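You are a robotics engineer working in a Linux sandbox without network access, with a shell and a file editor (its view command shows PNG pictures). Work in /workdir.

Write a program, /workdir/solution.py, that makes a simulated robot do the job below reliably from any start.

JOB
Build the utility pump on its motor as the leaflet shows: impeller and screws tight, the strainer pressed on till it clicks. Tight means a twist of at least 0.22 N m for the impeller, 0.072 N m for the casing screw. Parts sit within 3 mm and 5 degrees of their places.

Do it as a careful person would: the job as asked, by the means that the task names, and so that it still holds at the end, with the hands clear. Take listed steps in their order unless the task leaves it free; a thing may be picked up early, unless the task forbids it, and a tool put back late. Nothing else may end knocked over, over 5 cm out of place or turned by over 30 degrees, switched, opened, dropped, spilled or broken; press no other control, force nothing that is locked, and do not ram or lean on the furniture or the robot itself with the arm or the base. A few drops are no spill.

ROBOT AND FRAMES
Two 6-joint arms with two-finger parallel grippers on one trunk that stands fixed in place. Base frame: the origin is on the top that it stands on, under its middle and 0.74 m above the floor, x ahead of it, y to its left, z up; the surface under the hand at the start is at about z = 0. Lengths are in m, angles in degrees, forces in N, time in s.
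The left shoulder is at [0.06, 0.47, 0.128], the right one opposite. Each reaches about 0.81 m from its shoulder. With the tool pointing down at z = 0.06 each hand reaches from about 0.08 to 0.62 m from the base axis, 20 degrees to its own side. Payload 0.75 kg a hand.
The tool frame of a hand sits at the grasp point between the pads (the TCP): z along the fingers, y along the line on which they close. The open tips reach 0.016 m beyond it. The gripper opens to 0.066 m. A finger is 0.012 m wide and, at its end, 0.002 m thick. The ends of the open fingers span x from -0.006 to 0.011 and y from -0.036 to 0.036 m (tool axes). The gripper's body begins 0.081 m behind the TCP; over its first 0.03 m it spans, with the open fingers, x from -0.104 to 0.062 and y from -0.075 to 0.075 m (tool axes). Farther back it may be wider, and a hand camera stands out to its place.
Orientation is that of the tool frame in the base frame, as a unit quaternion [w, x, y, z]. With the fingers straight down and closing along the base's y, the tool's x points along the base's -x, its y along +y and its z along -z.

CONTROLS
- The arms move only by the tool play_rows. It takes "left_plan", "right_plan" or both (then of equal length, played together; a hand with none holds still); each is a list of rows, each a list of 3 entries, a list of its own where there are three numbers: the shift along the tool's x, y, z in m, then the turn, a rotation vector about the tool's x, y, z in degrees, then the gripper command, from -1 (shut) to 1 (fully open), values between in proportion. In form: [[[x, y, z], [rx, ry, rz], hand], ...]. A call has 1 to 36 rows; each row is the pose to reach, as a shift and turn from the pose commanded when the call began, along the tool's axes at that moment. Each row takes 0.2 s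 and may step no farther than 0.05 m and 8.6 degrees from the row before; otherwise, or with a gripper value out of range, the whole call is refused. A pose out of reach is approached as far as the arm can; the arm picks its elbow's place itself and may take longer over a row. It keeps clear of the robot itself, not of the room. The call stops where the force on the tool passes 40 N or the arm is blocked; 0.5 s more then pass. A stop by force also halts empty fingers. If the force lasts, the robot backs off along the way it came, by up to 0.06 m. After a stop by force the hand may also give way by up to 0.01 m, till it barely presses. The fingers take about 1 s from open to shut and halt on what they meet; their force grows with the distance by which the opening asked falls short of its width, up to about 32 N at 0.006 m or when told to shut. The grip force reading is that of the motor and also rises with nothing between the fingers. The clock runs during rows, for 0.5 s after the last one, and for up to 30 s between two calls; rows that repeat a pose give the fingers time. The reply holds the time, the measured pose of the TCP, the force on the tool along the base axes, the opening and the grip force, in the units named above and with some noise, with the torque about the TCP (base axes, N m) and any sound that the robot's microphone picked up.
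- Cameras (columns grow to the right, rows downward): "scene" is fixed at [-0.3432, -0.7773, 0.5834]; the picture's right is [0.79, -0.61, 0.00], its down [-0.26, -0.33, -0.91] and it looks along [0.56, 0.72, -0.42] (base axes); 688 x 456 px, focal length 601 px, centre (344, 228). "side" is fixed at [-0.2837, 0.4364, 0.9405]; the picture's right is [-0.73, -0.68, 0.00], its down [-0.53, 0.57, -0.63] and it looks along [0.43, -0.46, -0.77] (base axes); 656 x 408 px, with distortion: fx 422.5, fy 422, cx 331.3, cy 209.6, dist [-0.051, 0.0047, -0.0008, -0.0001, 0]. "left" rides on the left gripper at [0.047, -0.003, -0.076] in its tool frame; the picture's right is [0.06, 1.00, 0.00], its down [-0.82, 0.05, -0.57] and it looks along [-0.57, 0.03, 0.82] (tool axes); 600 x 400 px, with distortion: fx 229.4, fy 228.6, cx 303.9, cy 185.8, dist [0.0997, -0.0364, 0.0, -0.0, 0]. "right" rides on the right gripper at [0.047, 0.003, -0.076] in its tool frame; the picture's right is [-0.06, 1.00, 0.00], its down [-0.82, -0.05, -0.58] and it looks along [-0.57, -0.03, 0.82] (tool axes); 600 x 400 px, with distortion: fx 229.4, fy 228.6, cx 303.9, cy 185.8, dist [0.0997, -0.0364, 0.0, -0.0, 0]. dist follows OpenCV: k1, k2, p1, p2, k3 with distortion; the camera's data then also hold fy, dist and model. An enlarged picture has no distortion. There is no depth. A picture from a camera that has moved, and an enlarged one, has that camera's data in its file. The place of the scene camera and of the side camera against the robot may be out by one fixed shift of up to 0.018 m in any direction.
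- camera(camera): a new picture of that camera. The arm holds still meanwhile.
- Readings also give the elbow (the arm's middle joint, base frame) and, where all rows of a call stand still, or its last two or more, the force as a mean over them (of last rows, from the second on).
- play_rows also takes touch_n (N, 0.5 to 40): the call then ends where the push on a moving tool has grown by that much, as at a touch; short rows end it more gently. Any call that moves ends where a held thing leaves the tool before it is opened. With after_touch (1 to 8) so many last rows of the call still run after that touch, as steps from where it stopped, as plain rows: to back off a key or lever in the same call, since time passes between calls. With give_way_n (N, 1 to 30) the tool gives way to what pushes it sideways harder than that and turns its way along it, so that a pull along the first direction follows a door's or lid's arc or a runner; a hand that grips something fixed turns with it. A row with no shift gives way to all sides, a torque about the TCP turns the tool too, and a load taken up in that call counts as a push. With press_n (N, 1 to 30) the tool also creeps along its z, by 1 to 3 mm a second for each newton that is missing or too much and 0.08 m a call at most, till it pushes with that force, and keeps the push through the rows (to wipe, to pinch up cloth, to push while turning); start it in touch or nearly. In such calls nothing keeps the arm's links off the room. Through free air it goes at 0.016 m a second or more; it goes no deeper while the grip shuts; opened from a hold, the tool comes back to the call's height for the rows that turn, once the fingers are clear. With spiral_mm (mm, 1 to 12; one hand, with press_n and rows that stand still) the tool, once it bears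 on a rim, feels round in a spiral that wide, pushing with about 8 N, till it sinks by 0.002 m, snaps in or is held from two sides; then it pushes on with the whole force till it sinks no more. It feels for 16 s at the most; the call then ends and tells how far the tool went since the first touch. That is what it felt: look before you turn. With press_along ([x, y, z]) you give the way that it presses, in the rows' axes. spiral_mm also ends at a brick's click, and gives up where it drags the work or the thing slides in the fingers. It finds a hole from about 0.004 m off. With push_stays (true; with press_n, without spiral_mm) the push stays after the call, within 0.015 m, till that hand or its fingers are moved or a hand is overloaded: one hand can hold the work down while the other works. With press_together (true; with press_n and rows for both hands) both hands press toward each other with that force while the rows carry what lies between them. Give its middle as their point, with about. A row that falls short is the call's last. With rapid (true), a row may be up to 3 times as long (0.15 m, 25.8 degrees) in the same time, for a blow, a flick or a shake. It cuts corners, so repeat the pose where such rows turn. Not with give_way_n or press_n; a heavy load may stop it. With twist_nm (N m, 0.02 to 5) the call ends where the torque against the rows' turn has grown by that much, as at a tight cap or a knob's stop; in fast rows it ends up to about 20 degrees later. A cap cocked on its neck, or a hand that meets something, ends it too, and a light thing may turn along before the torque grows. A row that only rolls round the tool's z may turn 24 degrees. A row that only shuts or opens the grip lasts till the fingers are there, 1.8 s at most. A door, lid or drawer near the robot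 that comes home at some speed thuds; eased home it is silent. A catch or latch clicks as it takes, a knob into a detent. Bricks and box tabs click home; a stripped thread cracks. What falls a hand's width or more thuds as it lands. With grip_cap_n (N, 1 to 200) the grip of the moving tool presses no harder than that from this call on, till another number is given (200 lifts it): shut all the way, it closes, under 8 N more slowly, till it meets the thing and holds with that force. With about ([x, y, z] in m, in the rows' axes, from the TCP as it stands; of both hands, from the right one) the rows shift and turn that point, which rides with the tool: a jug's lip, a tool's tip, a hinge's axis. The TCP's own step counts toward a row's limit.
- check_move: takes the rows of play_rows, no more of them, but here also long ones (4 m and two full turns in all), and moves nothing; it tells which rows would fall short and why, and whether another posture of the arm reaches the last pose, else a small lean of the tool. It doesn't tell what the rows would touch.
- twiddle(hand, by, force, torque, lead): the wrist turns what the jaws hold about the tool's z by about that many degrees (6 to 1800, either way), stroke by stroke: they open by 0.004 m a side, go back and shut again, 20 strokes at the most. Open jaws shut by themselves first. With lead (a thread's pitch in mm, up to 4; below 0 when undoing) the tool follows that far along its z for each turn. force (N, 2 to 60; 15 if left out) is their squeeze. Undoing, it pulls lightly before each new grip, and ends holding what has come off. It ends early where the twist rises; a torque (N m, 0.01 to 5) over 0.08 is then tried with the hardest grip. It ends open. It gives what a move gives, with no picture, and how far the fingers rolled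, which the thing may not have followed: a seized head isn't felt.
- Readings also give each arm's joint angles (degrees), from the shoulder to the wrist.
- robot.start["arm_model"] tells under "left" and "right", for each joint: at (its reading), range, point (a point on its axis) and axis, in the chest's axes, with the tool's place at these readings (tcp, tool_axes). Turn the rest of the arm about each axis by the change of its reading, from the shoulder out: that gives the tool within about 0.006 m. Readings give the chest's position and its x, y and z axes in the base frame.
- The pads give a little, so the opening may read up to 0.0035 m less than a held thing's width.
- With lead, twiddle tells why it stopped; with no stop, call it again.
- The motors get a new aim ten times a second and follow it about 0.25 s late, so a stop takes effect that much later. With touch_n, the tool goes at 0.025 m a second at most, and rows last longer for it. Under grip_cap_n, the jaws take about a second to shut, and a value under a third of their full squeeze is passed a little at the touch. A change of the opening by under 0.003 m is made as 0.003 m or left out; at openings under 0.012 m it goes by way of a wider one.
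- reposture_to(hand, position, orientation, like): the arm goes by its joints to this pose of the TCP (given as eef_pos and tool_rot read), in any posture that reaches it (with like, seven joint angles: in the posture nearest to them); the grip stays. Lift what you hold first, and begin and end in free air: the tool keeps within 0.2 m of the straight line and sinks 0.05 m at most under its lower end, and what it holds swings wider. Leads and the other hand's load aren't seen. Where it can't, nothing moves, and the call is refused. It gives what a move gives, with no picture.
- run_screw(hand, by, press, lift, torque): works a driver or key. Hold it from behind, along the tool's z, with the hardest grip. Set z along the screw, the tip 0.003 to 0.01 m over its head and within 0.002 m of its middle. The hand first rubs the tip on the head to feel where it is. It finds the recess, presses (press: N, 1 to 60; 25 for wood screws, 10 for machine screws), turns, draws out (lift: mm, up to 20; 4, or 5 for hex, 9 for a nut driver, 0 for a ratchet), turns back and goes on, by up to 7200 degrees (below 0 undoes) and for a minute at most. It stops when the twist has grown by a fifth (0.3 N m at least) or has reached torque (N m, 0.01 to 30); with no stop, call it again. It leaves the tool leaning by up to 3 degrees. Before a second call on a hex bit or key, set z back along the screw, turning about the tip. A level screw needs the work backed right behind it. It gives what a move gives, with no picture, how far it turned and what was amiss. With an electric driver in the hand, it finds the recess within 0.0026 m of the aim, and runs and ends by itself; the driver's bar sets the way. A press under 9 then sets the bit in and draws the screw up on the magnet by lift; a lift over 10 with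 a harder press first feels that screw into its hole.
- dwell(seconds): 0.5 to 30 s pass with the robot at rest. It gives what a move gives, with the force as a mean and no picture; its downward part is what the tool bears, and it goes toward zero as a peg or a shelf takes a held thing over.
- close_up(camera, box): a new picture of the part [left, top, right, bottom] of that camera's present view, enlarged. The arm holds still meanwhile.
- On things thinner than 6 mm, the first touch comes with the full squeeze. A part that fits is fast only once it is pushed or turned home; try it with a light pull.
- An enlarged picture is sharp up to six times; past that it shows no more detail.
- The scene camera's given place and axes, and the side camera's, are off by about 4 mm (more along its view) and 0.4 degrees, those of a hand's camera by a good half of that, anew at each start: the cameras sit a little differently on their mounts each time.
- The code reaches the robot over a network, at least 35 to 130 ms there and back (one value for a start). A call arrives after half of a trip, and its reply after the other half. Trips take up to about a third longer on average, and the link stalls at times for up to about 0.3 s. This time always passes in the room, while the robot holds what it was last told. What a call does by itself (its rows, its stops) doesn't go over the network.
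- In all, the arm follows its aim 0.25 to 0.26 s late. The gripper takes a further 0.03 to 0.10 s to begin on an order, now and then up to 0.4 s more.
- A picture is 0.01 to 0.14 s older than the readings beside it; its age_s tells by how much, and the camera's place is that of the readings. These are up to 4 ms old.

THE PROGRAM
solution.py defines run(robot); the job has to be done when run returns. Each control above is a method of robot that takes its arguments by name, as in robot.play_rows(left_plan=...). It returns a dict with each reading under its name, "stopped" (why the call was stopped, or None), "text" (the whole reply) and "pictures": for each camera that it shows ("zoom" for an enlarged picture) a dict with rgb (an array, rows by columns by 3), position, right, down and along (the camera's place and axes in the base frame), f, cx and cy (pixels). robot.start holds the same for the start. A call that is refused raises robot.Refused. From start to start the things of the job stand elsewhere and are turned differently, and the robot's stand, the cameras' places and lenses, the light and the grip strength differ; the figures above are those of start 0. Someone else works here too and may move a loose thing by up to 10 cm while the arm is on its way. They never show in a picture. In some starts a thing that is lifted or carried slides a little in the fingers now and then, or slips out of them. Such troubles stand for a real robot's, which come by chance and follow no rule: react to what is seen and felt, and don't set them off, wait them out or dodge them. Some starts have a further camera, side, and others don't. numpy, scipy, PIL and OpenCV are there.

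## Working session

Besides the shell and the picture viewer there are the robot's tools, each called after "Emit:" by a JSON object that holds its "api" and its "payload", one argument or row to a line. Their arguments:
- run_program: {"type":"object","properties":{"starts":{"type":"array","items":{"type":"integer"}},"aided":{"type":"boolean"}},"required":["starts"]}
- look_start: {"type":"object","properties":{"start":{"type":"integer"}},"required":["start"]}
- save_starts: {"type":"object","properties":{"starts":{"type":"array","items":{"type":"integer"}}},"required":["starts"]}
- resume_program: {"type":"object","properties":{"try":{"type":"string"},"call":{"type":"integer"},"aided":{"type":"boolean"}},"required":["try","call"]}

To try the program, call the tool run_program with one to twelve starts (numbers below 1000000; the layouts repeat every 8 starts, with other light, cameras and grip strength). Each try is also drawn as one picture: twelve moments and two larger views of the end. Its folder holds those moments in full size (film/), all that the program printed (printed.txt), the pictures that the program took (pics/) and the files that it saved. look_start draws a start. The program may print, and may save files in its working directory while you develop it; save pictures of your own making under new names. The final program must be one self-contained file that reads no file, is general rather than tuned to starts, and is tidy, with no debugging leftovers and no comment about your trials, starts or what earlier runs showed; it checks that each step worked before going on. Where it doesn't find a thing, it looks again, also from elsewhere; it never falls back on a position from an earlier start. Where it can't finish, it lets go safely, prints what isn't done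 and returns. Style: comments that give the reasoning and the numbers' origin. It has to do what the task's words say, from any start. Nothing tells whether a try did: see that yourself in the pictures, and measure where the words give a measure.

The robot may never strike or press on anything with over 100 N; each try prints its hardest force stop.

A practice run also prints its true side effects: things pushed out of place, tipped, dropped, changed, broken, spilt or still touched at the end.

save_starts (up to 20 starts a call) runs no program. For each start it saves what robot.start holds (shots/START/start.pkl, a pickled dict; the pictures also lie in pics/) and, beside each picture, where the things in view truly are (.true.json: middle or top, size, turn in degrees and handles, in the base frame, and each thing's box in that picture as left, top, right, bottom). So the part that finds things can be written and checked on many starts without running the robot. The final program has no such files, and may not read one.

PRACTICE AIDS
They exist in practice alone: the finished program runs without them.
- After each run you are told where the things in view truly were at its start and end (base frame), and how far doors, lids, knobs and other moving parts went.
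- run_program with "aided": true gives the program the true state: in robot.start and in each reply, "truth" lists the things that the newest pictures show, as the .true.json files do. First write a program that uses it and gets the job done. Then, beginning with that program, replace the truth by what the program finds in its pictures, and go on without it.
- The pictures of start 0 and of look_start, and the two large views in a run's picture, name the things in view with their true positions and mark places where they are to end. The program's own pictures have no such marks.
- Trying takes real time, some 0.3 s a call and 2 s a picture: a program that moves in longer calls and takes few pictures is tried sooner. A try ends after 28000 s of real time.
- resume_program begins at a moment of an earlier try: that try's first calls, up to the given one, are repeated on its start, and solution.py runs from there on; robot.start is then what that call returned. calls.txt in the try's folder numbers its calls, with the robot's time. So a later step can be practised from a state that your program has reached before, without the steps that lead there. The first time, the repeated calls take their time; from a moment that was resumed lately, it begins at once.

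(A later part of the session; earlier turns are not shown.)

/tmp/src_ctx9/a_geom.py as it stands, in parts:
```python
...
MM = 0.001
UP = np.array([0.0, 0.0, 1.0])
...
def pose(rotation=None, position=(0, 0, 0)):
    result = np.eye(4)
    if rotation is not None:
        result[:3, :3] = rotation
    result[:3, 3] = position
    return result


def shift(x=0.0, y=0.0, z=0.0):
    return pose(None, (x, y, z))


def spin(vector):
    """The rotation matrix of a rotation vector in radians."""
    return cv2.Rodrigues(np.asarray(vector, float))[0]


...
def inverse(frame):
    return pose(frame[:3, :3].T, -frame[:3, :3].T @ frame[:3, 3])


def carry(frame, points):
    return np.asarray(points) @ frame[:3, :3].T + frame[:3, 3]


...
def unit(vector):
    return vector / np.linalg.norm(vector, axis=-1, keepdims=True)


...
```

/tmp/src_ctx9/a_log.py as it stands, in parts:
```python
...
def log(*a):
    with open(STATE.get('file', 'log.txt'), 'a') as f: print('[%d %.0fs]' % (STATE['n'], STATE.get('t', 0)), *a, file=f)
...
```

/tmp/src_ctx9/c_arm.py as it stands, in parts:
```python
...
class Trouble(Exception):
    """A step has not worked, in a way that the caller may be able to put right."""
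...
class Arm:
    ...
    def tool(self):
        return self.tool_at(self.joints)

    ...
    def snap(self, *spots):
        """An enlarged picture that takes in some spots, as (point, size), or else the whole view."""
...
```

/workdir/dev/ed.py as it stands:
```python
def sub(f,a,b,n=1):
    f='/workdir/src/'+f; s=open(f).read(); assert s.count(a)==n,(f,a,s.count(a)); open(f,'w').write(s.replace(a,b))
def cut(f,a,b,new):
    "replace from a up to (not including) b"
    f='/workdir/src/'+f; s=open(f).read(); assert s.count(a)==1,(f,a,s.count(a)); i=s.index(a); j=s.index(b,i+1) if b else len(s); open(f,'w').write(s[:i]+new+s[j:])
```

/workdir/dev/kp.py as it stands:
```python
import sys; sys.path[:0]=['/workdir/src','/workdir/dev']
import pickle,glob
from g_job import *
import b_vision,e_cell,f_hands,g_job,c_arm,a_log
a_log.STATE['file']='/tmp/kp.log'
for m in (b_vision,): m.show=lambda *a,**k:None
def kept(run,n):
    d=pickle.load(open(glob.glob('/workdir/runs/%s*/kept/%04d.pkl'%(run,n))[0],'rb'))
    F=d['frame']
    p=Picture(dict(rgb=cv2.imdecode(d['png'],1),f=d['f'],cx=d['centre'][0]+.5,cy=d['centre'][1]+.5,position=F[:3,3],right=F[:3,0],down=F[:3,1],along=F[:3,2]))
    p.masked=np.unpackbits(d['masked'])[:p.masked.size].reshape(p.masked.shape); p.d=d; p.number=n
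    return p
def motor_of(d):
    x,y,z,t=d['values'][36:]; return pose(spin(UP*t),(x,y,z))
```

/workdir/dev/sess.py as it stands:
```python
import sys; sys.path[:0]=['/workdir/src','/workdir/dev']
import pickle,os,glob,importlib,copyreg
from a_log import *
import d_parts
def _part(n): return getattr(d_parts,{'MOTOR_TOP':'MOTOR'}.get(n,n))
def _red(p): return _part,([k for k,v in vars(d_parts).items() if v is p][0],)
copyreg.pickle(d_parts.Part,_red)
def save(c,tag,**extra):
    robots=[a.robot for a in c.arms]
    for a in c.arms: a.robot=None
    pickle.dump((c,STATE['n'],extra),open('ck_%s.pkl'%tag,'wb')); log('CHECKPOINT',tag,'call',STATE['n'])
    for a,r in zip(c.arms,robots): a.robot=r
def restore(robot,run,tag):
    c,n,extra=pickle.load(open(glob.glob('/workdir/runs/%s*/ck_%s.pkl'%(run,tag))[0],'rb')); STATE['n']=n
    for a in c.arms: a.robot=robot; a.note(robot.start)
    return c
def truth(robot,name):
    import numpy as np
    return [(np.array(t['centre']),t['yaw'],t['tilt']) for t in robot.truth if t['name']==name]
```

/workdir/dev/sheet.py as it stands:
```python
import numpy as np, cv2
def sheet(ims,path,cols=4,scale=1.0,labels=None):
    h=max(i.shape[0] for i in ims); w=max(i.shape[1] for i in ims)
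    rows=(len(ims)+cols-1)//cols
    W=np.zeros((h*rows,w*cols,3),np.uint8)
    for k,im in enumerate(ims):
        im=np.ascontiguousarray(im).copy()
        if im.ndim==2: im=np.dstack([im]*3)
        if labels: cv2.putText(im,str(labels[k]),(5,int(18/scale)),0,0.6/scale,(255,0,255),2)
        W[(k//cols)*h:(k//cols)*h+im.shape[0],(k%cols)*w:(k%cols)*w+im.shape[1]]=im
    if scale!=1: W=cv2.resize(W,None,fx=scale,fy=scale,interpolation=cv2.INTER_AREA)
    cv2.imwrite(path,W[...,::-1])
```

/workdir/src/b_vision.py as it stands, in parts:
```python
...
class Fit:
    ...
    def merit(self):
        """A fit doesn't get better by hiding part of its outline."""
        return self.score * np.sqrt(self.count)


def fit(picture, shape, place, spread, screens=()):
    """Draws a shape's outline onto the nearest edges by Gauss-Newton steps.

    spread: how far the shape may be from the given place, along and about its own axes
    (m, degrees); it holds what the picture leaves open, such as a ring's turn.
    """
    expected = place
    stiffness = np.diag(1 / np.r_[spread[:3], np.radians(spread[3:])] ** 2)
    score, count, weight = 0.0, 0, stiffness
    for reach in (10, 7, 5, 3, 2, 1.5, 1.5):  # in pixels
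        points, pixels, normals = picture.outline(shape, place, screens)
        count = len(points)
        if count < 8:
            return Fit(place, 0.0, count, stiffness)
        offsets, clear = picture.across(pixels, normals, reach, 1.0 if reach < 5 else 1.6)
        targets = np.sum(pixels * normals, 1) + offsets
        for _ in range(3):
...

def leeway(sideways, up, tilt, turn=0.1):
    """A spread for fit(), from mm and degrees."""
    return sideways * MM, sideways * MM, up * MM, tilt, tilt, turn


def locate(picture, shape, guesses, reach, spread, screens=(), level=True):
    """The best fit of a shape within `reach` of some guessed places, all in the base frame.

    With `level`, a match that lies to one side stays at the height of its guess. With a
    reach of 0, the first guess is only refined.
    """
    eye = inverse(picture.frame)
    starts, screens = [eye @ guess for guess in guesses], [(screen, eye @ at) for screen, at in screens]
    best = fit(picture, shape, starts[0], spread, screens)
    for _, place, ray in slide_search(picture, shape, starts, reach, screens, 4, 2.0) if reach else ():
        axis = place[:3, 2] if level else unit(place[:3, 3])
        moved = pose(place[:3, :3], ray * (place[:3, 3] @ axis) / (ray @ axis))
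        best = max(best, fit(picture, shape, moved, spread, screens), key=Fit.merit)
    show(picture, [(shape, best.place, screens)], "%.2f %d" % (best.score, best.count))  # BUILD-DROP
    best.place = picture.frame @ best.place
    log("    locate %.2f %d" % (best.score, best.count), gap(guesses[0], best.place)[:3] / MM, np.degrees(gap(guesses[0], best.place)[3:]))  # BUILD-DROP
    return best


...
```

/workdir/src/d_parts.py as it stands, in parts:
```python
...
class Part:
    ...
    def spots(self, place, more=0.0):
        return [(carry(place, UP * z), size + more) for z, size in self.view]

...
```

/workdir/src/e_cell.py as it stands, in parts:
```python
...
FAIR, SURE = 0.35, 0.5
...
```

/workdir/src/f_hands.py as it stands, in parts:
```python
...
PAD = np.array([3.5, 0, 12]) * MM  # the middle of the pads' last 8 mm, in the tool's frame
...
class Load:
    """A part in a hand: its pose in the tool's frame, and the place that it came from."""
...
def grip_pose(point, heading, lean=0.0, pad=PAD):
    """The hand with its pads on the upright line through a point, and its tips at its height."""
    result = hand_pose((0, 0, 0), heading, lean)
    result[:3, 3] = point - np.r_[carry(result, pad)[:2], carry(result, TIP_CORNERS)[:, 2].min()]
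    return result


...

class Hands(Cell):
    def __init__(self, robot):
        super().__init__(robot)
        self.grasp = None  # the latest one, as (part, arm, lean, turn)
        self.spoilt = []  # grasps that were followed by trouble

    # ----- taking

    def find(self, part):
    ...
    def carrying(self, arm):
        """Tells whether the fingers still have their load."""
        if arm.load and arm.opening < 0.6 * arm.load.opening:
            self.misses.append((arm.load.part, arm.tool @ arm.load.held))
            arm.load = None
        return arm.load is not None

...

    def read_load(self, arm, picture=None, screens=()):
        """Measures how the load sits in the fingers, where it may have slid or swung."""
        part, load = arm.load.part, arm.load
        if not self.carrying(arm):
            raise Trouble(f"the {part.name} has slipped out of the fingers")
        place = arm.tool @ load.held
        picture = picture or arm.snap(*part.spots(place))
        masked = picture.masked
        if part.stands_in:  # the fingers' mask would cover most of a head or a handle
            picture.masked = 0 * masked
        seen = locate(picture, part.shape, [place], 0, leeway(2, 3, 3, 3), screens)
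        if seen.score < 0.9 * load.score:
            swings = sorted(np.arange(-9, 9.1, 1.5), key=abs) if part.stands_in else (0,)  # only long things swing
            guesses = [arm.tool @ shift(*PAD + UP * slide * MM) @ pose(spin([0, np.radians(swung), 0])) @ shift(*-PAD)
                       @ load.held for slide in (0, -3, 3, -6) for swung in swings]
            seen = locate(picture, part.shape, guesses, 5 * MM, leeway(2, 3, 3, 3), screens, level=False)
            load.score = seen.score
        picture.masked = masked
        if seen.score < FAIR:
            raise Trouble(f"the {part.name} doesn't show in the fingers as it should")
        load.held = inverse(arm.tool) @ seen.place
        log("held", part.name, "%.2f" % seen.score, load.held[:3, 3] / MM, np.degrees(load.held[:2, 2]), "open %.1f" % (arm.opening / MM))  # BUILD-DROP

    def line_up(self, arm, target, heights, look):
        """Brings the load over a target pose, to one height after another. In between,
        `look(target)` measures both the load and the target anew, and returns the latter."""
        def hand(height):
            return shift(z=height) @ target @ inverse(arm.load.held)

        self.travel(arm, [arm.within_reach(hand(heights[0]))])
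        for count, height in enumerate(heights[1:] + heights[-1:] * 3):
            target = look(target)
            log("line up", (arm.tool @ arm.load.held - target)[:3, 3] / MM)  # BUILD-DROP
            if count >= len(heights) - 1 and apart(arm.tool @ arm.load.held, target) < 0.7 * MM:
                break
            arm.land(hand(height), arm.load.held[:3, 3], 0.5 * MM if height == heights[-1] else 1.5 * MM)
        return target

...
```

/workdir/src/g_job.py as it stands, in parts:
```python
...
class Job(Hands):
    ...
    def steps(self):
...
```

View /workdir/v/a.png

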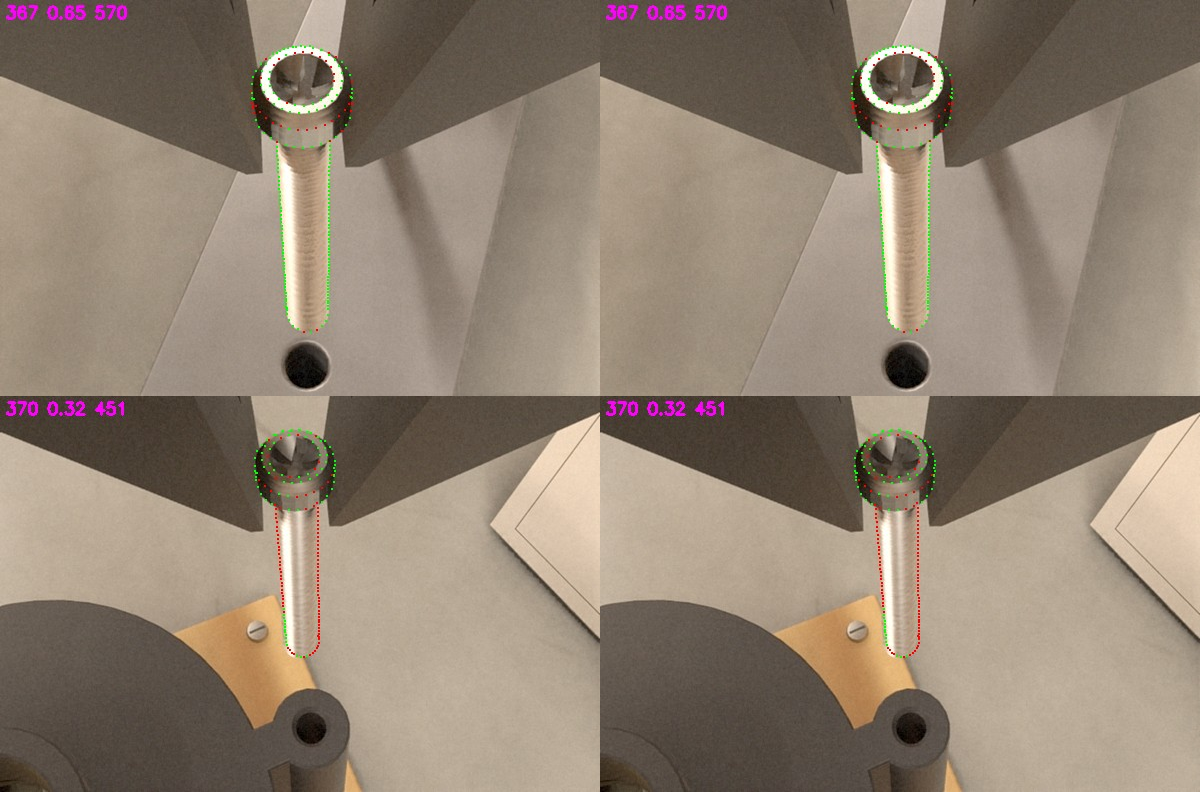

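```bash
cd /workdir; cat > /tmp/v6.py <<'E'
import sys,glob,cv2; sys.path[:0]=['/workdir/dev']
from sheet import sheet
ims=[]
for n in (470,473,478,482,486,489,493,498):
    fs=sorted(glob.glob('/workdir/runs/054_start44/seen/%04d_*.jpg'%n)); f=fs[-1] if n in (470,482) else fs[-2]
    ims.append(cv2.imread(f)[:,150:450,::-1]); cv2.putText(ims[-1].copy(),str(n),(5,20),0,.6,(255,0,255),2)
sheet([cv2.resize(i,None,fx=1.25,fy=1.25,interpolation=cv2.INTER_CUBIC) for i in ims],'/workdir/v/a.png',4,1)
E
python3 /tmp/v6.py
```

```text
(no output)
```

View /workdir/v/a.png

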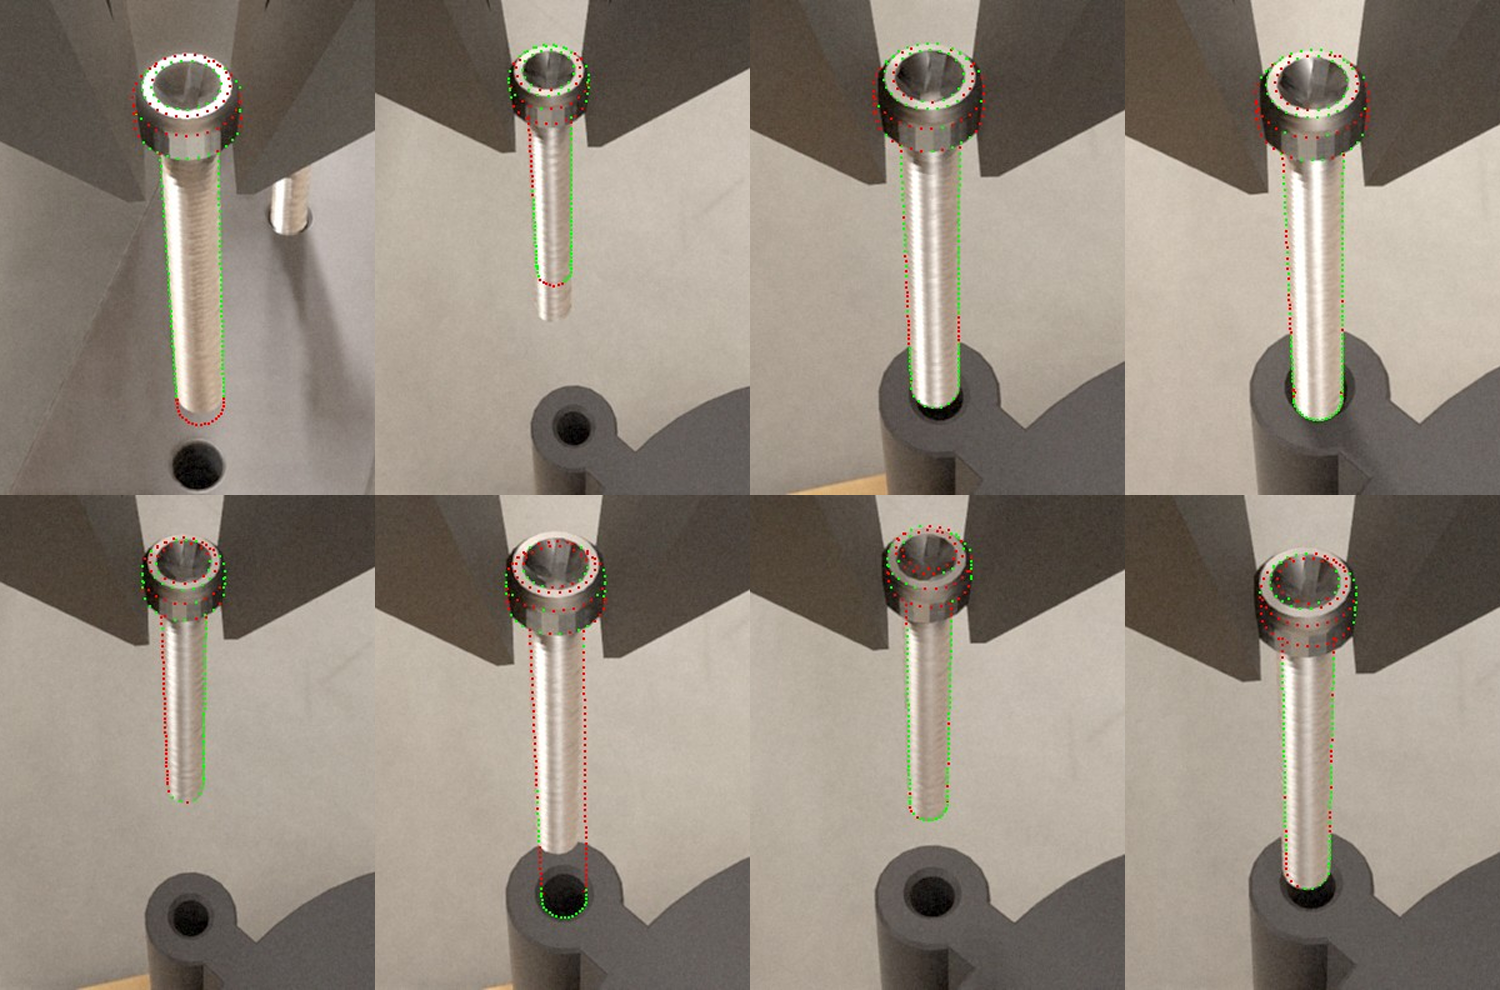

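```bash
cd /workdir; cat > dev/screwset.py <<'E'
"""sequences of in-hand pictures per grasp"""
import sys; sys.path[:0]=['/workdir/dev']
from kp import *
import re
def nums(s): return [float(x) for x in re.findall(r'-?\d+\.?\d*',s)]
def sequences(part,runs=('047','054')):
    out=[]
    for d in sorted(sum((glob.glob('/workdir/runs/%s_*'%r) for r in runs),[])):
        run=d.split('/')[-1]; lean=None; cur=None
        for l in open(d+'/log.txt'):
            if l[0]!='[': continue
            n=int(re.match(r'\[(\d+)',l).group(1)); t=l.split('] ',1)[1]
            if t.startswith('approach'):
                lean=nums(t)[0] if t.startswith('approach %s '%part.name) else None; cur=None
            elif t.startswith('shut') and lean is not None:
                v=nums(t); g=GRIPS[part]
                held=inverse(grip_pose(UP*g.tips,0,lean,g.pad)); held[0,3]-=v[1]*MM; held[2,3]-=v[3]*MM
                cur=dict(run=run,lean=lean,held=held,pics=[],old=[]); out.append(cur)
            elif cur is not None and t.startswith('held %s '%part.name):
                cur['pics'].append(n); cur['old'].append(nums(t)[:6])
            elif cur is not None and "doesn't show in the fingers" in t:
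                cur['pics'].append(n); cur['old'].append([0]*6)
    return [s for s in out if s['pics']]
def tool_of(p): return p.frame@inverse(p.d['mount'])
E
cat > /tmp/v7.py <<'E'
import sys; sys.path[:0]=['/workdir/dev']
from screwset import *
S=sequences(SCREW,('054',)); print(len(S),sum(len(s['pics']) for s in S))
for s in S:
    h0=carry(s['held'],UP*47*MM)/MM; o=np.array(s['old']); o=o[o[:,0]>0]
    hx=o[:,1]+47*np.sin(np.radians(o[:,4])); hz=o[:,3]-47*np.cos(np.radians(o[:,4]))
    print(s['run'][-2:],'%2d'%s['lean'],'head0 %.1f %.1f'%(h0[0],h0[2]),'|',' '.join('%.1f,%.1f,%.0f'%(x-h0[0],z-h0[2],a+s['lean']) for x,z,a in list(zip(hx,hz,o[:,4]))[:6]))
E
python3 /tmp/v7.py
```

```text
21 132
40  8 head0 4.0 10.0 | -0.2,0.5,-0 -0.3,0.7,-0 -0.3,0.6,-0 -0.2,0.5,-0 -0.3,0.7,-0 -0.3,0.6,0
40 16 head0 3.8 11.0 | -0.2,0.4,2 -0.5,1.1,2
41  8 head0 3.1 9.9 | -0.2,0.2,1 -0.5,1.2,1 -0.4,1.1,1 -0.1,1.6,1 -0.1,1.5,0
41 16 head0 2.4 10.8 | 0.0,0.3,2 -5.3,11.3,-2 -6.1,13.1,-3 -6.5,13.7,-3 -0.4,1.2,1 -0.7,1.7,1
41  0 head0 4.0 10.4 | -0.3,0.7,1 0.2,-0.0,1 0.2,0.1,1 0.1,0.2,1 -0.0,0.6,-0
42 16 head0 3.4 11.6 | 0.1,0.3,1 -0.1,0.1,1 -0.2,0.3,1 -0.2,0.3,1 -0.1,0.1,1
42 24 head0 3.1 11.3 | 0.5,0.2,2 0.5,0.2,2 0.4,0.3,2 0.4,0.4,2 0.4,0.5,1
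42  0 head0 4.6 9.2 | 0.3,0.1,1 0.3,0.0,1 0.3,0.0,1 0.3,0.0,1 0.3,0.1,1 0.2,0.2,0
43  8 head0 3.9 10.3 | -0.0,0.1,1 -0.2,0.4,1 -0.1,0.3,1 -0.0,0.2,1 -0.1,0.2,1
43 16 head0 2.0 10.4 | -0.2,0.9,1 0.0,0.5,1 -0.1,0.8,1 -0.1,0.8,1 0.1,0.6,0
43  0 head0 3.4 9.7 | -0.2,0.1,2 -0.1,-0.1,2 -0.1,-0.1,2 -0.0,-0.1,2 -0.1,0.0,2
44  8 head0 2.8 9.3 | 0.3,0.0,3 -0.2,1.0,3 -0.2,0.9,3 -0.1,0.9,3 -0.1,0.8,2
44 16 head0 2.1 11.0 | -0.5,1.4,2 -3.1,7.0,8 0.0,2.0,3 -0.1,2.1,3 0.2,1.8,4 -2.3,6.7,6
45  0 head0 2.4 8.5 | -0.1,0.2,5 -0.0,0.0,3 -0.0,0.1,3 -0.0,0.0,3 -0.1,0.2,2
45  0 head0 3.4 8.9 | -0.1,0.1,-0 -0.0,0.1,-0 -0.2,0.6,0 -0.2,0.5,-0 -0.0,0.2,-0 -0.2,0.5,1
45  0 head0 2.2 9.1 | 0.5,0.8,-0 0.6,0.8,-0 0.6,0.7,-0 0.6,0.6,-0 0.6,0.7,-0 0.5,0.8,-0
45 16 head0 4.8 10.4 | -0.9,1.4,2 -0.6,0.9,2 -0.5,0.8,2
46  8 head0 3.2 10.3 | 0.3,-0.2,0
47  8 head0 3.1 10.3 | 0.1,0.3,0 -0.3,1.2,0 -0.2,1.0,0 -0.1,0.9,0 0.0,0.6,-0
47 16 head0 3.5 9.9 | 0.1,0.6,1 -0.3,1.4,1 -0.4,1.5,1 -0.2,1.2,1 -0.1,1.0,0
47  0 head0 2.7 9.6 | -1.8,2.4,-6 -0.7,0.6,-2 -0.7,0.5,-2 -0.4,-0.0,-1 -0.3,-0.3,0 -0.3,-0.3,0
```

```bash
cd /workdir; cat > /tmp/v8.py <<'E'
import sys; sys.path[:0]=['/workdir/dev']
from screwset import *
for part in (SEAT,SEAL,IMPELLER,GASKET,CASING,STRAINER,DRIVER):
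    for s in sequences(part,('04','05')) if 0 else sequences(part,tuple('%03d'%i for i in range(44,55))):
        o=np.array(s['old']); o=o[o[:,0]>0]
        if not len(o): continue
        P=o[:,1:4].copy()
        if part is DRIVER: P[:,0]+=80*np.sin(np.radians(o[:,4]))
        h=s['held'][:3,3]/MM
        if part is GASKET: h=P[0]
        d=np.diff(np.r_[[h],P],axis=0); k=np.flatnonzero(np.abs(d).max(1)>2)
        if len(k): print(part.name[:8],s['run'],'lean',s['lean'],' '.join('#%d %s s%.2f'%(i,d[i].round(1),o[i,0]) for i in k[:3]))
E
python3 /tmp/v8.py | head -40; grep -il -e slid -e slip runs/054_*/*.txt | head; grep -h -i -e 'slid' -e 'slip' runs/054_*/log.txt runs/047_*/log.txt | cut -c1-160 | head
```

```text
strainer 047_start38 lean 0.0 #1 [0.5 0.2 3.2] s0.54
strainer 054_start47 lean 0.0 #0 [-0.1  0.1  3.2] s0.56
screwdri 047_start32 lean 0.0 #0 [-0.1 -0.6 -3.9] s0.69
screwdri 047_start32 lean 0.0 #0 [ 0.2  0.3 -3.9] s0.69
screwdri 047_start32 lean 0.0 #0 [ 0.  -1.3 -3.9] s0.69
screwdri 047_start32 lean 0.0 #0 [ 0.1 -1.3 -3.8] s0.71
screwdri 047_start33 lean 0.0 #0 [-0.1  0.2 -4.1] s0.69
screwdri 047_start38 lean 0.0 #0 [-0.1 -0.3 -4.2] s0.69 #5 [-0.5  0.2 -4.4] s0.67 #7 [-1.  -0.3 -6.6] s0.65
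screwdri 047_start38 lean 0.0 #0 [ 0.2 -0.2 -4.2] s0.68 #9 [ 0.3  0.2 -3.7] s0.66
screwdri 052_start38 lean 0.0 #0 [-0.  -1.2 -4.4] s0.69 #7 [-0.4  0.6 -4.5] s0.66 #9 [-2.5  0.3 -7. ] s0.65
screwdri 054_start41 lean 0.0 #3 [-2.3  0.9 -1.9] s0.63
screwdri 054_start42 lean 0.0 #3 [-3.2  0.9 -1.5] s0.67 #6 [-4.4  0.3 -2. ] s0.68
screwdri 054_start42 lean 0.0 #6 [-0.5  0.7 -7.9] s0.42 #9 [-1.5  0.2  3.4] s0.71
screwdri 054_start42 lean 0.0 #9 [-2.8 -0.  -2.5] s0.66 #17 [ 0.4 -0.4 -3.8] s0.56 #19 [-0.3  0.4 -2.7] s0.56
screwdri 054_start47 lean 0.0 #5 [-2.7  0.7 -1. ] s0.65
```

```bash
cd /workdir; cat > /tmp/e5.py <<'E'
import sys; sys.path[:0]=['/workdir/dev']
from ed import *
sub('b_vision.py','''def fit(picture, shape, place, spread, screens=()):
    """Draws a shape's outline onto the nearest edges by Gauss-Newton steps.

    spread: how far the shape may be from the given place, along and about its own axes
    (m, degrees); it holds what the picture leaves open, such as a ring's turn.
    """
    expected = place
    stiffness = np.diag(1 / np.r_[spread[:3], np.radians(spread[3:])] ** 2)
''','''def leeway(sideways, up, tilt, turn=0.1):
    """How far a shape may be from its guessed place, along and about its own axes (mm,
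    degrees), as the stiffness of a spring. It holds what a picture leaves open."""
    return np.diag(1 / np.r_[np.array([sideways, sideways, up]) * MM, np.radians([tilt, tilt, turn])] ** 2)


def pinned(point, direction):
    """A spring that keeps a point of a shape from moving in one direction."""
    row = np.r_[direction, np.cross(point, direction)] / (0.05 * MM)
    return np.outer(row, row)


def fit(picture, shape, place, stiffness, screens=()):
    """Draws a shape's outline onto the nearest edges by Gauss-Newton steps."""
    expected = place
''')
cut('b_vision.py','''def leeway(sideways, up, tilt, turn=0.1):
    """A spread''','def locate(','')
cut('f_hands.py','    def read_load(','    def line_up(','''    def read_load(self, arm, picture=None, screens=()):
        """Measures how the load sits in the fingers, where it may have slid or swung."""
        part, load = arm.load.part, arm.load
        if not self.carrying(arm):
            raise Trouble(f"the {part.name} has slipped out of the fingers")
        seen = fit_load(picture or arm.snap(*part.spots(arm.tool @ load.held)), arm.tool, load, screens)
        if seen.score < (0.2 if part is SCREW else FAIR):  # a bright shank may not stand out from the bench
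            raise Trouble(f"the {part.name} doesn't show in the fingers as it should")
        load.held = inverse(arm.tool) @ seen.place
        log("held", part.name, "%.2f" % seen.score, load.held[:3, 3] / MM, np.degrees(load.held[:2, 2]), "open %.1f" % (arm.opening / MM))  # BUILD-DROP

''')
sub('f_hands.py','''class Hands(Cell):''','''def fit_load(picture, tool, load, screens):
    """Fits a load where it last sat; if that fits worse than it did, at other places too."""
    part, masked = load.part, picture.masked
    spread, slides, swings, reach = leeway(2, 3, 3, 3), (0, -3, 3, -6), (0,), 5 * MM
    if part.stands_in:  # the fingers' mask would cover most of a head or a handle
        picture.masked, swings = 0 * masked, sorted(np.arange(-9, 9.1, 1.5), key=abs)
    if part is SCREW:
        # A highlight makes its shank look thinner, and so farther, than it is. Its
        # distance is better known from its head, which stays where the pads took it.
        spread = spread + pinned(UP * SHANK, unit(np.cross(load.held[1, :3], UP)))
        slides, reach = (0, 1.5, -1.5, 3, -3, 4.5), 0.4 * MM
    seen = locate(picture, part.shape, [tool @ load.held], 0, spread, screens)
    if seen.score < 0.9 * load.score:
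        guesses = [tool @ shift(*PAD) @ pose(spin([0, np.radians(swung), 0])) @ shift(*-PAD) @ load.held
                   @ shift(z=-slide * MM) for slide in slides for swung in swings]
        moved = locate(picture, part.shape, guesses, reach, spread, screens, level=False)
        seen = moved if moved.merit() > 1.1 * seen.merit() else seen
        load.score = seen.score
    picture.masked = masked
    return seen


class Hands(Cell):''')
E
python3 /tmp/e5.py; cat > /tmp/v9.py <<'E'
import sys; sys.path[:0]=['/workdir/dev']
from screwset import *
import time
S=sequences(SCREW,('054','047')); t0=time.time(); R=[]
for s in S:
    load=Load(SCREW,s['held'].copy(),None,0); h0=carry(s['held'],UP*47*MM)/MM; out=[]
    for n in s['pics'][:9]:
        p=kept(s['run'],n); T=tool_of(p); f=fit_load(p,T,load,()); load.held=inverse(T)@f.place
        h=carry(load.held,UP*47*MM)/MM-h0; out.append('%.1f,%.1f(%d)'%(h[2],np.degrees(load.held[0,2])+s['lean'],100*f.score))
    print(s['run'][-2:],'%2d'%s['lean'],*out)
print(time.time()-t0)
E
python3 /tmp/v9.py
```

```text
32  8 -0.2,0.6(72) -0.1,0.6(55) -0.1,0.6(62) -0.1,0.5(64) -0.0,0.5(67) -0.0,0.5(66) -0.0,1.7(51)
32 16 -0.3,1.0(67) -0.3,0.9(41) -0.3,0.9(52) -0.2,0.9(62) -0.2,0.9(62) -0.2,0.9(64) -0.2,0.8(65) -0.1,0.3(57) -0.1,0.3(62)
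32  0 0.2,-0.4(72) 0.1,-0.4(79) 0.1,-0.4(80) 0.0,-0.4(80) -0.0,-0.3(64)
33  8 0.0,0.9(71) -0.0,0.9(56) 0.0,0.8(59) 0.0,0.8(62) 0.1,0.8(63) 0.1,0.9(41)
33 16 -0.0,0.7(60) -0.1,0.6(50) -0.1,0.6(52) -0.1,0.5(60) 0.2,-0.7(41)
33  0 -0.1,0.8(74) -0.1,0.8(73) -0.1,0.7(74) -0.1,0.7(76) -0.2,1.9(51)
34 16 -0.1,0.9(63) -0.0,0.9(47) -0.0,0.9(54) -0.0,0.9(65) -0.0,0.9(65) 0.1,-0.4(43)
34 16 0.1,-0.0(66) 0.1,-0.1(57) 0.1,-0.1(66) 0.1,0.0(59) 0.1,-0.0(56) 0.3,-6.9(61) 0.2,-7.1(59)
35  8 -0.0,1.9(59) 0.1,1.8(49) 0.1,1.8(54) 0.1,1.7(54) 0.2,1.7(55) 0.8,4.9(45)
35 16 0.1,3.1(52) 0.0,2.9(46) 0.0,2.9(41) 0.0,2.9(54) 0.1,2.9(47) 0.1,2.9(57) 0.2,2.4(56) 0.2,2.7(57) 0.2,2.7(55)
38  8 0.2,1.3(73) 0.2,1.3(53) 0.2,1.2(62) 0.2,1.2(67) 0.2,1.2(67) 0.1,2.2(53)
38 16 -0.1,1.0(66) -0.1,0.9(53) -0.1,0.9(53) -0.1,0.8(63) 0.0,0.0(44)
38  0 -0.5,-0.1(68) -0.5,-0.0(78) -0.4,-0.1(78) -0.4,-0.1(79) -0.3,-0.1(80) -0.4,1.6(55)
40  8 -0.0,0.0(68) 0.9,-0.2(45) 0.9,-0.3(58) 0.9,-0.3(69) 0.9,-0.3(71) 0.9,-0.0(51)
40 16 -0.2,2.0(63) -0.2,2.0(45)
41  8 0.4,1.1(72) 0.8,1.1(50) 0.9,1.0(52) 1.7,1.0(57) 1.8,0.4(37)
41 16 0.0,1.9(60) 0.1,2.0(49) 0.0,1.9(47) 0.0,1.8(59) 0.1,1.8(62) 0.1,1.9(47) 0.1,1.8(49) 0.1,1.8(57) -1.0,5.1(45)
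41  0 0.1,0.8(69) 0.3,0.7(68) 0.3,0.7(69) 0.3,0.6(69) 0.3,1.2(49)
42 16 0.0,1.3(67) -0.3,1.3(41) -0.3,1.2(48) -0.3,1.2(53) -0.1,-0.3(38)
42 24 0.2,1.7(76) 0.2,1.8(68) 0.2,1.7(66) 0.2,1.7(75) 0.3,1.1(53)
42  0 0.5,0.5(72) 0.4,0.5(74) 0.3,0.5(77) 0.3,0.5(78) 0.2,0.5(79) 0.2,0.8(60)
43  8 -0.1,1.3(75) -0.0,1.3(57) -0.0,1.2(64) 0.0,1.2(66) 0.0,2.5(52)
43 16 0.2,0.9(62) 0.2,0.9(52) 0.3,0.8(51) 0.3,0.7(63) 0.3,0.4(44)
43  0 0.4,2.0(76) 0.3,2.0(76) 0.2,2.0(77) 0.2,2.0(76) 0.1,3.2(55)
44  8 0.6,-0.0(46) 1.1,2.7(55) 1.1,2.7(51) 1.1,2.6(58) 1.1,2.6(41)
44 16 0.3,3.5(60) 1.5,3.7(44) 1.5,3.4(55) 1.5,3.5(55) 1.5,3.7(54) 2.4,6.8(45) 2.4,6.7(40) 2.4,6.8(46) 3.5,6.3(52)
45  0 0.3,5.3(53) 0.3,2.9(76) 0.3,2.8(75) 0.3,2.8(74) 0.2,2.9(59)
45  0 0.0,-0.0(53) 0.1,-0.0(73) 0.2,0.1(58) 0.2,-0.0(56) 0.2,-0.0(59) 0.3,2.9(54)
45  0 1.9,-0.4(58) 1.8,-0.4(68) 1.7,-0.3(59) 1.7,-0.4(58) 1.7,-0.4(65) 1.4,2.0(50)
45 16 -1.0,2.4(46) -1.0,2.4(49) -1.0,2.4(46) -0.9,2.3(49) -0.8,-3.3(24) -0.9,-2.7(24) -0.9,-2.7(24) -0.9,-2.7(25) -0.8,-3.0(24)
46  8 0.3,0.1(64) 0.3,0.3(31)
47  8 0.4,0.4(75) 0.4,0.4(42) 0.4,0.3(56) 0.5,0.3(57) 0.6,-0.8(40)
47 16 0.3,1.1(53) 0.3,1.1(47) 0.3,1.0(46) 0.3,1.0(56) 0.8,3.8(46)
47  0 0.2,-5.6(46) 0.1,-1.8(47) 0.2,-1.9(47) 0.0,-0.9(55) -0.2,0.4(75) -0.2,0.4(77) -0.3,1.7(53)
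31.240447521209717
```

```bash
cd /workdir; cat > /tmp/e6.py <<'E'
import sys; sys.path[:0]=['/workdir/dev']
from ed import *
cut('f_hands.py','def fit_load(','class Hands(Cell):','''def slipped(tool, held, slides, swings):
    """The places of a load that has slid down its axis (mm) and swung about the pads."""
    return [tool @ shift(*PAD) @ pose(spin([0, np.radians(swung), 0])) @ shift(*-PAD) @ held @ shift(z=-slide * MM)
            for slide in slides for swung in swings]


def fit_load(picture, tool, load, screens):
    """Fits a load where it last sat, and at other places too if that is in doubt."""
    part, masked, spread = load.part, picture.masked, leeway(2, 3, 3, 3)
    if part.stands_in:  # the fingers' mask would cover most of a head or a handle
        picture.masked = 0 * masked
    if part is SCREW:
        # A highlight makes its shank look thinner, and so farther, than it is. Its
        # distance is better known from its head, which can't move across the pads.
        spread = spread + pinned(UP * SHANK, unit(np.cross(load.held[1, :3], UP)))
    seen = other = locate(picture, part.shape, [tool @ load.held], 0, spread, screens)
    if part is SCREW:
        guesses = slipped(tool, inverse(tool) @ seen.place, range(-3, 6), range(-8, 9))
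        other = locate(picture, part.shape, guesses, 0.1 * MM, spread, screens, level=False)
    elif seen.score < 0.9 * load.score:
        guesses = slipped(tool, load.held, (0, -3, 3, -6), sorted(np.arange(-9, 9.1, 1.5), key=abs) if part.stands_in else (0,))
        other = locate(picture, part.shape, guesses, 5 * MM, spread, screens, level=False)
        load.score = other.score
    picture.masked = masked
    return other if other.merit() > 1.05 * seen.merit() else seen


''')
E
python3 /tmp/e6.py; python3 /tmp/v9.py | awk 'NR>13'
```

```text
40  8 -0.0,0.0(68) 0.5,-0.1(45) 0.5,-0.2(59) 0.5,-0.2(69) 0.5,-0.2(71) 0.7,2.9(55)
40 16 -0.2,2.0(63) -0.2,2.0(45)
41  8 0.1,1.2(71) 0.5,1.2(49) 0.6,1.1(51) 1.4,1.1(58) 1.5,0.5(37)
41 16 0.0,1.9(60) 0.1,2.0(49) 0.0,1.9(47) 0.0,1.8(59) 0.1,1.8(62) 0.1,1.9(47) 0.1,1.8(49) 0.1,1.8(57) 0.1,4.8(45)
41  0 0.1,0.8(69) 0.3,0.7(68) 0.3,0.7(69) 0.3,0.6(69) 0.3,1.2(49)
42 16 0.0,1.3(67) -0.3,1.3(41) -0.3,1.2(48) -0.3,1.2(53) 0.1,4.9(42)
42 24 0.2,1.7(76) 0.2,1.8(68) 0.2,1.7(66) 0.2,1.7(75) 0.3,1.1(53)
42  0 0.5,0.5(72) 0.4,0.5(74) 0.3,0.5(77) 0.3,0.5(78) 0.2,0.5(79) 0.2,0.8(60)
43  8 -0.0,1.3(74) 0.0,1.3(57) 0.0,1.2(64) 0.1,1.1(66) 0.0,2.5(52)
43 16 0.2,0.9(62) 0.2,0.9(52) 0.3,0.8(51) 0.3,0.7(63) 0.3,0.4(44)
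43  0 -0.8,2.2(76) -0.7,2.3(75) -0.6,2.2(77) -0.5,2.2(76) -0.5,3.3(54)
44  8 -0.0,3.1(74) 0.1,3.0(54) 0.1,3.0(50) 0.1,2.9(56) 0.2,2.5(40)
44 16 0.4,3.5(60) 1.6,3.6(44) 1.6,3.4(55) 1.6,3.4(55) 1.6,3.6(54) 2.1,6.8(45) 2.1,6.8(41) 2.1,6.8(46) 3.2,6.4(53)
45  0 -0.1,3.0(63) -0.1,3.0(76) -0.1,2.9(76) -0.1,2.9(75) -0.1,3.0(59)
45  0 0.0,-0.0(53) 0.1,-0.0(73) 0.2,0.1(58) 0.2,-0.0(56) 0.2,-0.0(59) 0.3,2.9(53)
45  0 1.5,-0.3(62) 1.4,-0.3(71) 1.3,-0.2(63) 1.3,-0.3(60) 1.2,-0.3(66) 1.0,2.7(50)
45 16 -0.0,2.1(48) -0.0,2.1(49) -0.0,2.1(49) -0.0,2.0(51) 0.0,-3.6(25) -0.1,-2.9(26) -0.0,-3.3(25) -0.0,-3.0(26) -0.0,-3.2(26)
46  8 0.3,0.1(64) 0.3,0.3(31)
47  8 0.4,0.4(75) 0.4,0.4(42) 0.4,0.3(56) 0.5,0.3(57) 0.8,3.8(42)
47 16 0.3,1.1(53) 0.3,1.1(47) 0.3,1.0(46) 0.3,1.0(56) 0.5,3.9(45)
47  0 0.0,-5.5(47) -0.5,0.5(73) -0.4,0.5(75) -0.4,0.5(76) -0.4,0.5(75) -0.4,0.5(76) -0.1,2.4(58)
96.74177098274231
```

```bash
cd /workdir; for s in 41 43 47 42; do echo "# $s"; awk '/=== STEP 12/,/=== STEP 19/' runs/054_start$s/log.txt | grep -e 'tighten [0-9]' -e rolled -e YAW -e TROUBLE | cut -d' ' -f3- | sed -e 's/tighten/\nT/; s/rolled/R/; s/\.0//g; s/YAW//; s/False/F/; s/None//; s/True/TIGHT/' -e "s/'.*'//" | tr '\n' ' ' | sed 's/  T /\nT /g'; echo; done
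```

```text
# 41
 T 0 lean 7  [-137, 90, -118] R 116 TIGHT 
T 1 lean 11  [-137, 90, 47] R 135 F   [-136, -143, 47] R 92 F   [-136, 87, 48] R -91 TIGHT 
T 2 lean 0  [-136, 83, 48] R 45 TIGHT 
T 0 lean 7  [37, 83, 48] R -64 TIGHT 
T 1 lean 11  [37, 83, 44] R 135 F   [37, 83, 44] R 135 F   [37, 83, 45] R 135 F   [37, 83, 45] R -86 TIGHT 
T 2 lean 0  [37, 79, 45] R -133 TIGHT  
# 43
 T 0 lean 7  [-97, 131, 122] R 135 F   [-97, 131, -156] R 37 TIGHT 
T 1 lean 11  [-96, 131, 38] R 135 F   [-96, -143, 38] R 51 TIGHT 
T 2 lean 0  [-96, 122, 38] R 74 TIGHT 
T 0 lean 7  [97, 122, 38] R -55 TIGHT 
T 1 lean 11  [97, 122, 36] R -128 TIGHT 
T 2 lean 0  [97, 117, 36] R -92 TIGHT  
# 47
 T 0 lean 6  [10, -35, -16] R 135 F   [119, -35, -16] R 135 F   [-153, -35, -16] R 59 TIGHT 
T 1 lean 11  [17, -35, -16]  [18, -35, -16] R 135 F   [18, -39, -16] R 135 F   [19, 131, -16] R 135 F   [19, 58, -16] R -59 TIGHT 
T 2 lean 0  [19, 58, -16] TROUBLE
T the third screw the screwdriver has shifted in the fingers
T 2 lean 0  [19, 58, -16] R 135 F   [19, 58, 131] R -103 TIGHT 
T 0 lean 6  [19, 58, 98] R -122 TIGHT 
T 1 lean 11  [18, 58, 98] R 29 TIGHT 
T 2 lean 0  [19, 54, 98] R 135 F   [19, 54, 98] R -91 TIGHT  
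# 42
 T 0 lean 12  [123, 144, 142] R 135 F   [-148, 144, 142]  [-147, 144, 142] R 135 F   [38, 144, 142] R 50 TIGHT 
T 1 lean 19  [28, 144, 142]  [29, 144, 142] R 135 F   [30, 90, 142] TROUBLE
T the second screw the screwdriver has shifted in the fingers
T 1 lean 18  [30, 90, 142] R 135 F   [30, 90, 142] R 135 F   [30, 9, 142] R 135 F   [30, -12, 142] R 135 F   [30, -81, 142] R 135 F   [31, -93, 142] R 135 F   [31, -120, 142] R 135 F   [31, -151, 142] R 135 F  TROUBLE
T the second screw a screw doesn't get tight
T 1 lean 18  [31, -171, 142] R 135 F   [31, -180, 142] R 135 F   [31, 179, 142] R 135 F   [31, 158, 142] R 135 F   [31, 149, 142] R 135 F   [31, 149, 142] TROUBLE
T the second screw the screwdriver has shifted in the fingers
T 1 lean 18  [31, 149, 142] R 135 F   [31, 146, 142] R 135 F   [31, 146, 142] R 135 F   [31, 147, 142] R 135 F   [31, 147, 142] R 135 F   [31, 146, 142] R 135 F   [31, 146, 142] R 135 F   [31, 145, 142] R 135 F  TROUBLE
T the second screw a screw doesn't get tight TROUBLE
T the second screw the screwdriver doesn't go into its hole TROUBLE put down what is held the screwdriver doesn't go into its hole TROUBLE put down what is held something holds the right hand back TROUBLE put down what is held the right arm was stopped on its way TROUBLE put down what is held the right arm finds no clear way TROUBLE put down what is held the right arm finds no clear way 
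```

```bash
cd /workdir; ls shots/2 shots/2/pics | head -20; python3 - <<'E'
import json,glob
for s in range(8):
    seen={}
    for f in glob.glob('/workdir/shots/%d/**/*.true.json'%s,recursive=True):
        d=json.load(open(f)); d=d if isinstance(d,list) else d.get('things',d)
        for t in d: seen[t['name']]=t
    if s==2:
        for k,t in seen.items(): print(k,{a:b for a,b in t.items() if a in('centre','size','top','yaw','fixed')})
    print(s,[ (k,[round(x,3) for x in seen[k]['centre'][:2]]) for k in seen if 'driver' in k or 'motor' in k])
E
python3 - <<'E'
import sys; sys.path[:0]=['/workdir/dev']
from kp import *
import sess
c,n,_=pickle.load(open('/workdir/runs/054_start42/ck_s12.pkl','rb')); a=c.arms[1]
print(a.chain.points.round(3),a.chain.tool[:3,3].round(3),np.degrees(a.chain.limits).round().tolist(),n)
E
```

```text
shots/2:
pics
start.pkl

shots/2/pics:
000_left.json
000_left.png
000_left.true.json
000_right.json
000_right.png
000_right.true.json
000_scene.json
000_scene.png
000_scene.true.json
000_side.json
000_side.png
000_side.true.json
0 [('stubby screwdriver', [0.038, -0.299]), ('driver holder', [0.04, -0.302])]
1 [('stubby screwdriver', [0.02, -0.31]), ('driver holder', [0.02, -0.313])]
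seal seat {'centre': [0.016, 0.224, 0.005], 'size': [0.022, 0.022, 0.01], 'yaw': -117.0}
shaft seal {'centre': [-0.083, 0.243, 0.006], 'size': [0.019, 0.019, 0.011], 'yaw': -115.0}
casing gasket {'centre': [0.202, 0.328, 0.016], 'size': [0.098, 0.098, 0.004], 'yaw': -91.0}
volute casing {'centre': [0.175, -0.173, 0.025], 'size': [0.136, 0.117, 0.05], 'yaw': -73.0}
impeller {'centre': [0.098, 0.315, 0.006], 'size': [0.055, 0.055, 0.012], 'yaw': -79.0}
casing screw {'centre': [0.036, -0.171, 0.029], 'size': [0.009, 0.009, 0.049], 'yaw': -58.0}
inlet strainer {'centre': [0.139, -0.339, 0.012], 'size': [0.052, 0.052, 0.024], 'yaw': -66.0}
leaflet {'centre': [0.393, 0.154, 0.133], 'size': [0.42, 0.193, 0.265], 'yaw': -90.0}
gasket rest {'centre': [0.202, 0.328, 0.007], 'size': [0.06, 0.11, 0.014], 'yaw': -91.0}
stubby screwdriver {'centre': [0.026, -0.298, 0.054], 'size': [0.095, 0.036, 0.033], 'yaw': 78.0}
bearing box {'centre': [0.611, -0.42, 0.04], 'size': [0.1, 0.07, 0.08], 'yaw': -96.0}
driver holder {'centre': [0.027, -0.302, 0.018], 'size': [0.06, 0.06, 0.036], 'yaw': -93.0}
2 [('stubby screwdriver', [0.026, -0.298]), ('driver holder', [0.027, -0.302])]
3 [('stubby screwdriver', [0.064, -0.308]), ('driver holder', [0.064, -0.312])]
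4 [('stubby screwdriver', [0.063, -0.309]), ('driver holder', [0.065, -0.312])]
5 [('stubby screwdriver', [0.245, 0.461]), ('driver holder', [0.243, 0.464])]
6 [('stubby screwdriver', [0.037, -0.312]), ('driver holder', [0.039, -0.315])]
7 [('stubby screwdriver', [0.05, -0.284]), ('driver holder', [0.052, -0.287])]
[[ 0.06 -0.47  0.08]
 [ 0.06 -0.47  0.13]
 [ 0.02 -0.47  0.43]
 [ 0.21 -0.47  0.49]
 [ 0.3  -0.47  0.52]
 [ 0.3  -0.47  0.42]] [ 0.3  -0.47  0.32] [[-175.0, 175.0], [-104.0, 70.0], [2.0, 178.0], [-175.0, 175.0], [-105.0, 126.0], [-175.0, 175.0]] 865
```

```bash
cd /workdir; awk '/=== STEP 13/,0' runs/054_start42/log.txt | grep -e 'bit at' -e 'held' | cut -d' ' -f3- | sed -n 1,22p | cut -c1-100; ls runs/054_start42 | tr '\n' ' '
```

```text
held screwdriver 0.65 [-2.38  0.29 85.52] [-0.41 -0.16] open 33.2
bit at [-1.22 -2.91 -6.77] [ -0.4 -17.9  -5.9] roll -140
held screwdriver 0.68 [-7.65  0.59 83.5 ] [ 0.21 -0.37] open 33.2
bit at [-0.55  0.46 -3.99] [ 1.9 16.2 11.5] roll -141
held screwdriver 0.60 [ 2.54  0.39 83.54] [-7.3  -0.23] open 33.2
held screwdriver 0.63 [ 5.49  0.3  83.09] [-9.54 -0.18] open 33.2
held screwdriver 0.67 [ 5.62  0.49 83.05] [-9.61 -0.3 ] open 33.2
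held screwdriver 0.65 [ 5.61  0.49 83.01] [-9.59 -0.3 ] open 33.2
held screwdriver 0.67 [ 5.56  0.47 82.99] [-9.54 -0.29] open 33.2
held screwdriver 0.69 [ 0.08 -1.28 86.64] [0.11 0.99] open 33.2
held screwdriver 0.64 [ 3.26 -0.08 85.57] [-2.56  0.1 ] open 33.2
bit at [-0.62 -0.23 -3.54] [-0.2 -3.9 -2.6] roll -140
held screwdriver 0.66 [ 3.33  0.29 84.77] [-3.61 -0.17] open 33.2
bit at [-0.4   0.98 -3.84] [ 2.1  9.6 10. ] roll -140
held screwdriver 0.65 [-1.16 -0.31 84.69] [-0.32  0.26] open 33.2
bit at [-1.08 -0.07 -3.88] [ -0.9 -13.6  -5.3] roll -140
held screwdriver 0.67 [-2.75 -0.5  84.64] [0.85 0.41] open 33.2
bit at [-0.84  0.49 -3.93] [1.  3.  5.5] roll -140
held screwdriver 0.64 [ 1.21 -0.34 84.54] [-2.03  0.29] open 33.2
bit at [-0.19  0.79 -4.12] [0.5 1.9 3.5] roll -140
held screwdriver 0.65 [-2.18 -0.51 84.41] [0.48 0.42] open 33.2
bit at [-0.85  0.67 -4.22] [-0.1 -2.   1.9] roll -140
calls.txt ck_s0.pkl ck_s1.pkl ck_s10.pkl ck_s11.pkl ck_s12.pkl ck_s2.pkl ck_s3.pkl ck_s4.pkl ck_s5.pkl ck_s6.pkl ck_s7.pkl ck_s8.pkl ck_s9.pkl film film.png kept log.txt moves.txt pics printed.txt seen solution.py 
```

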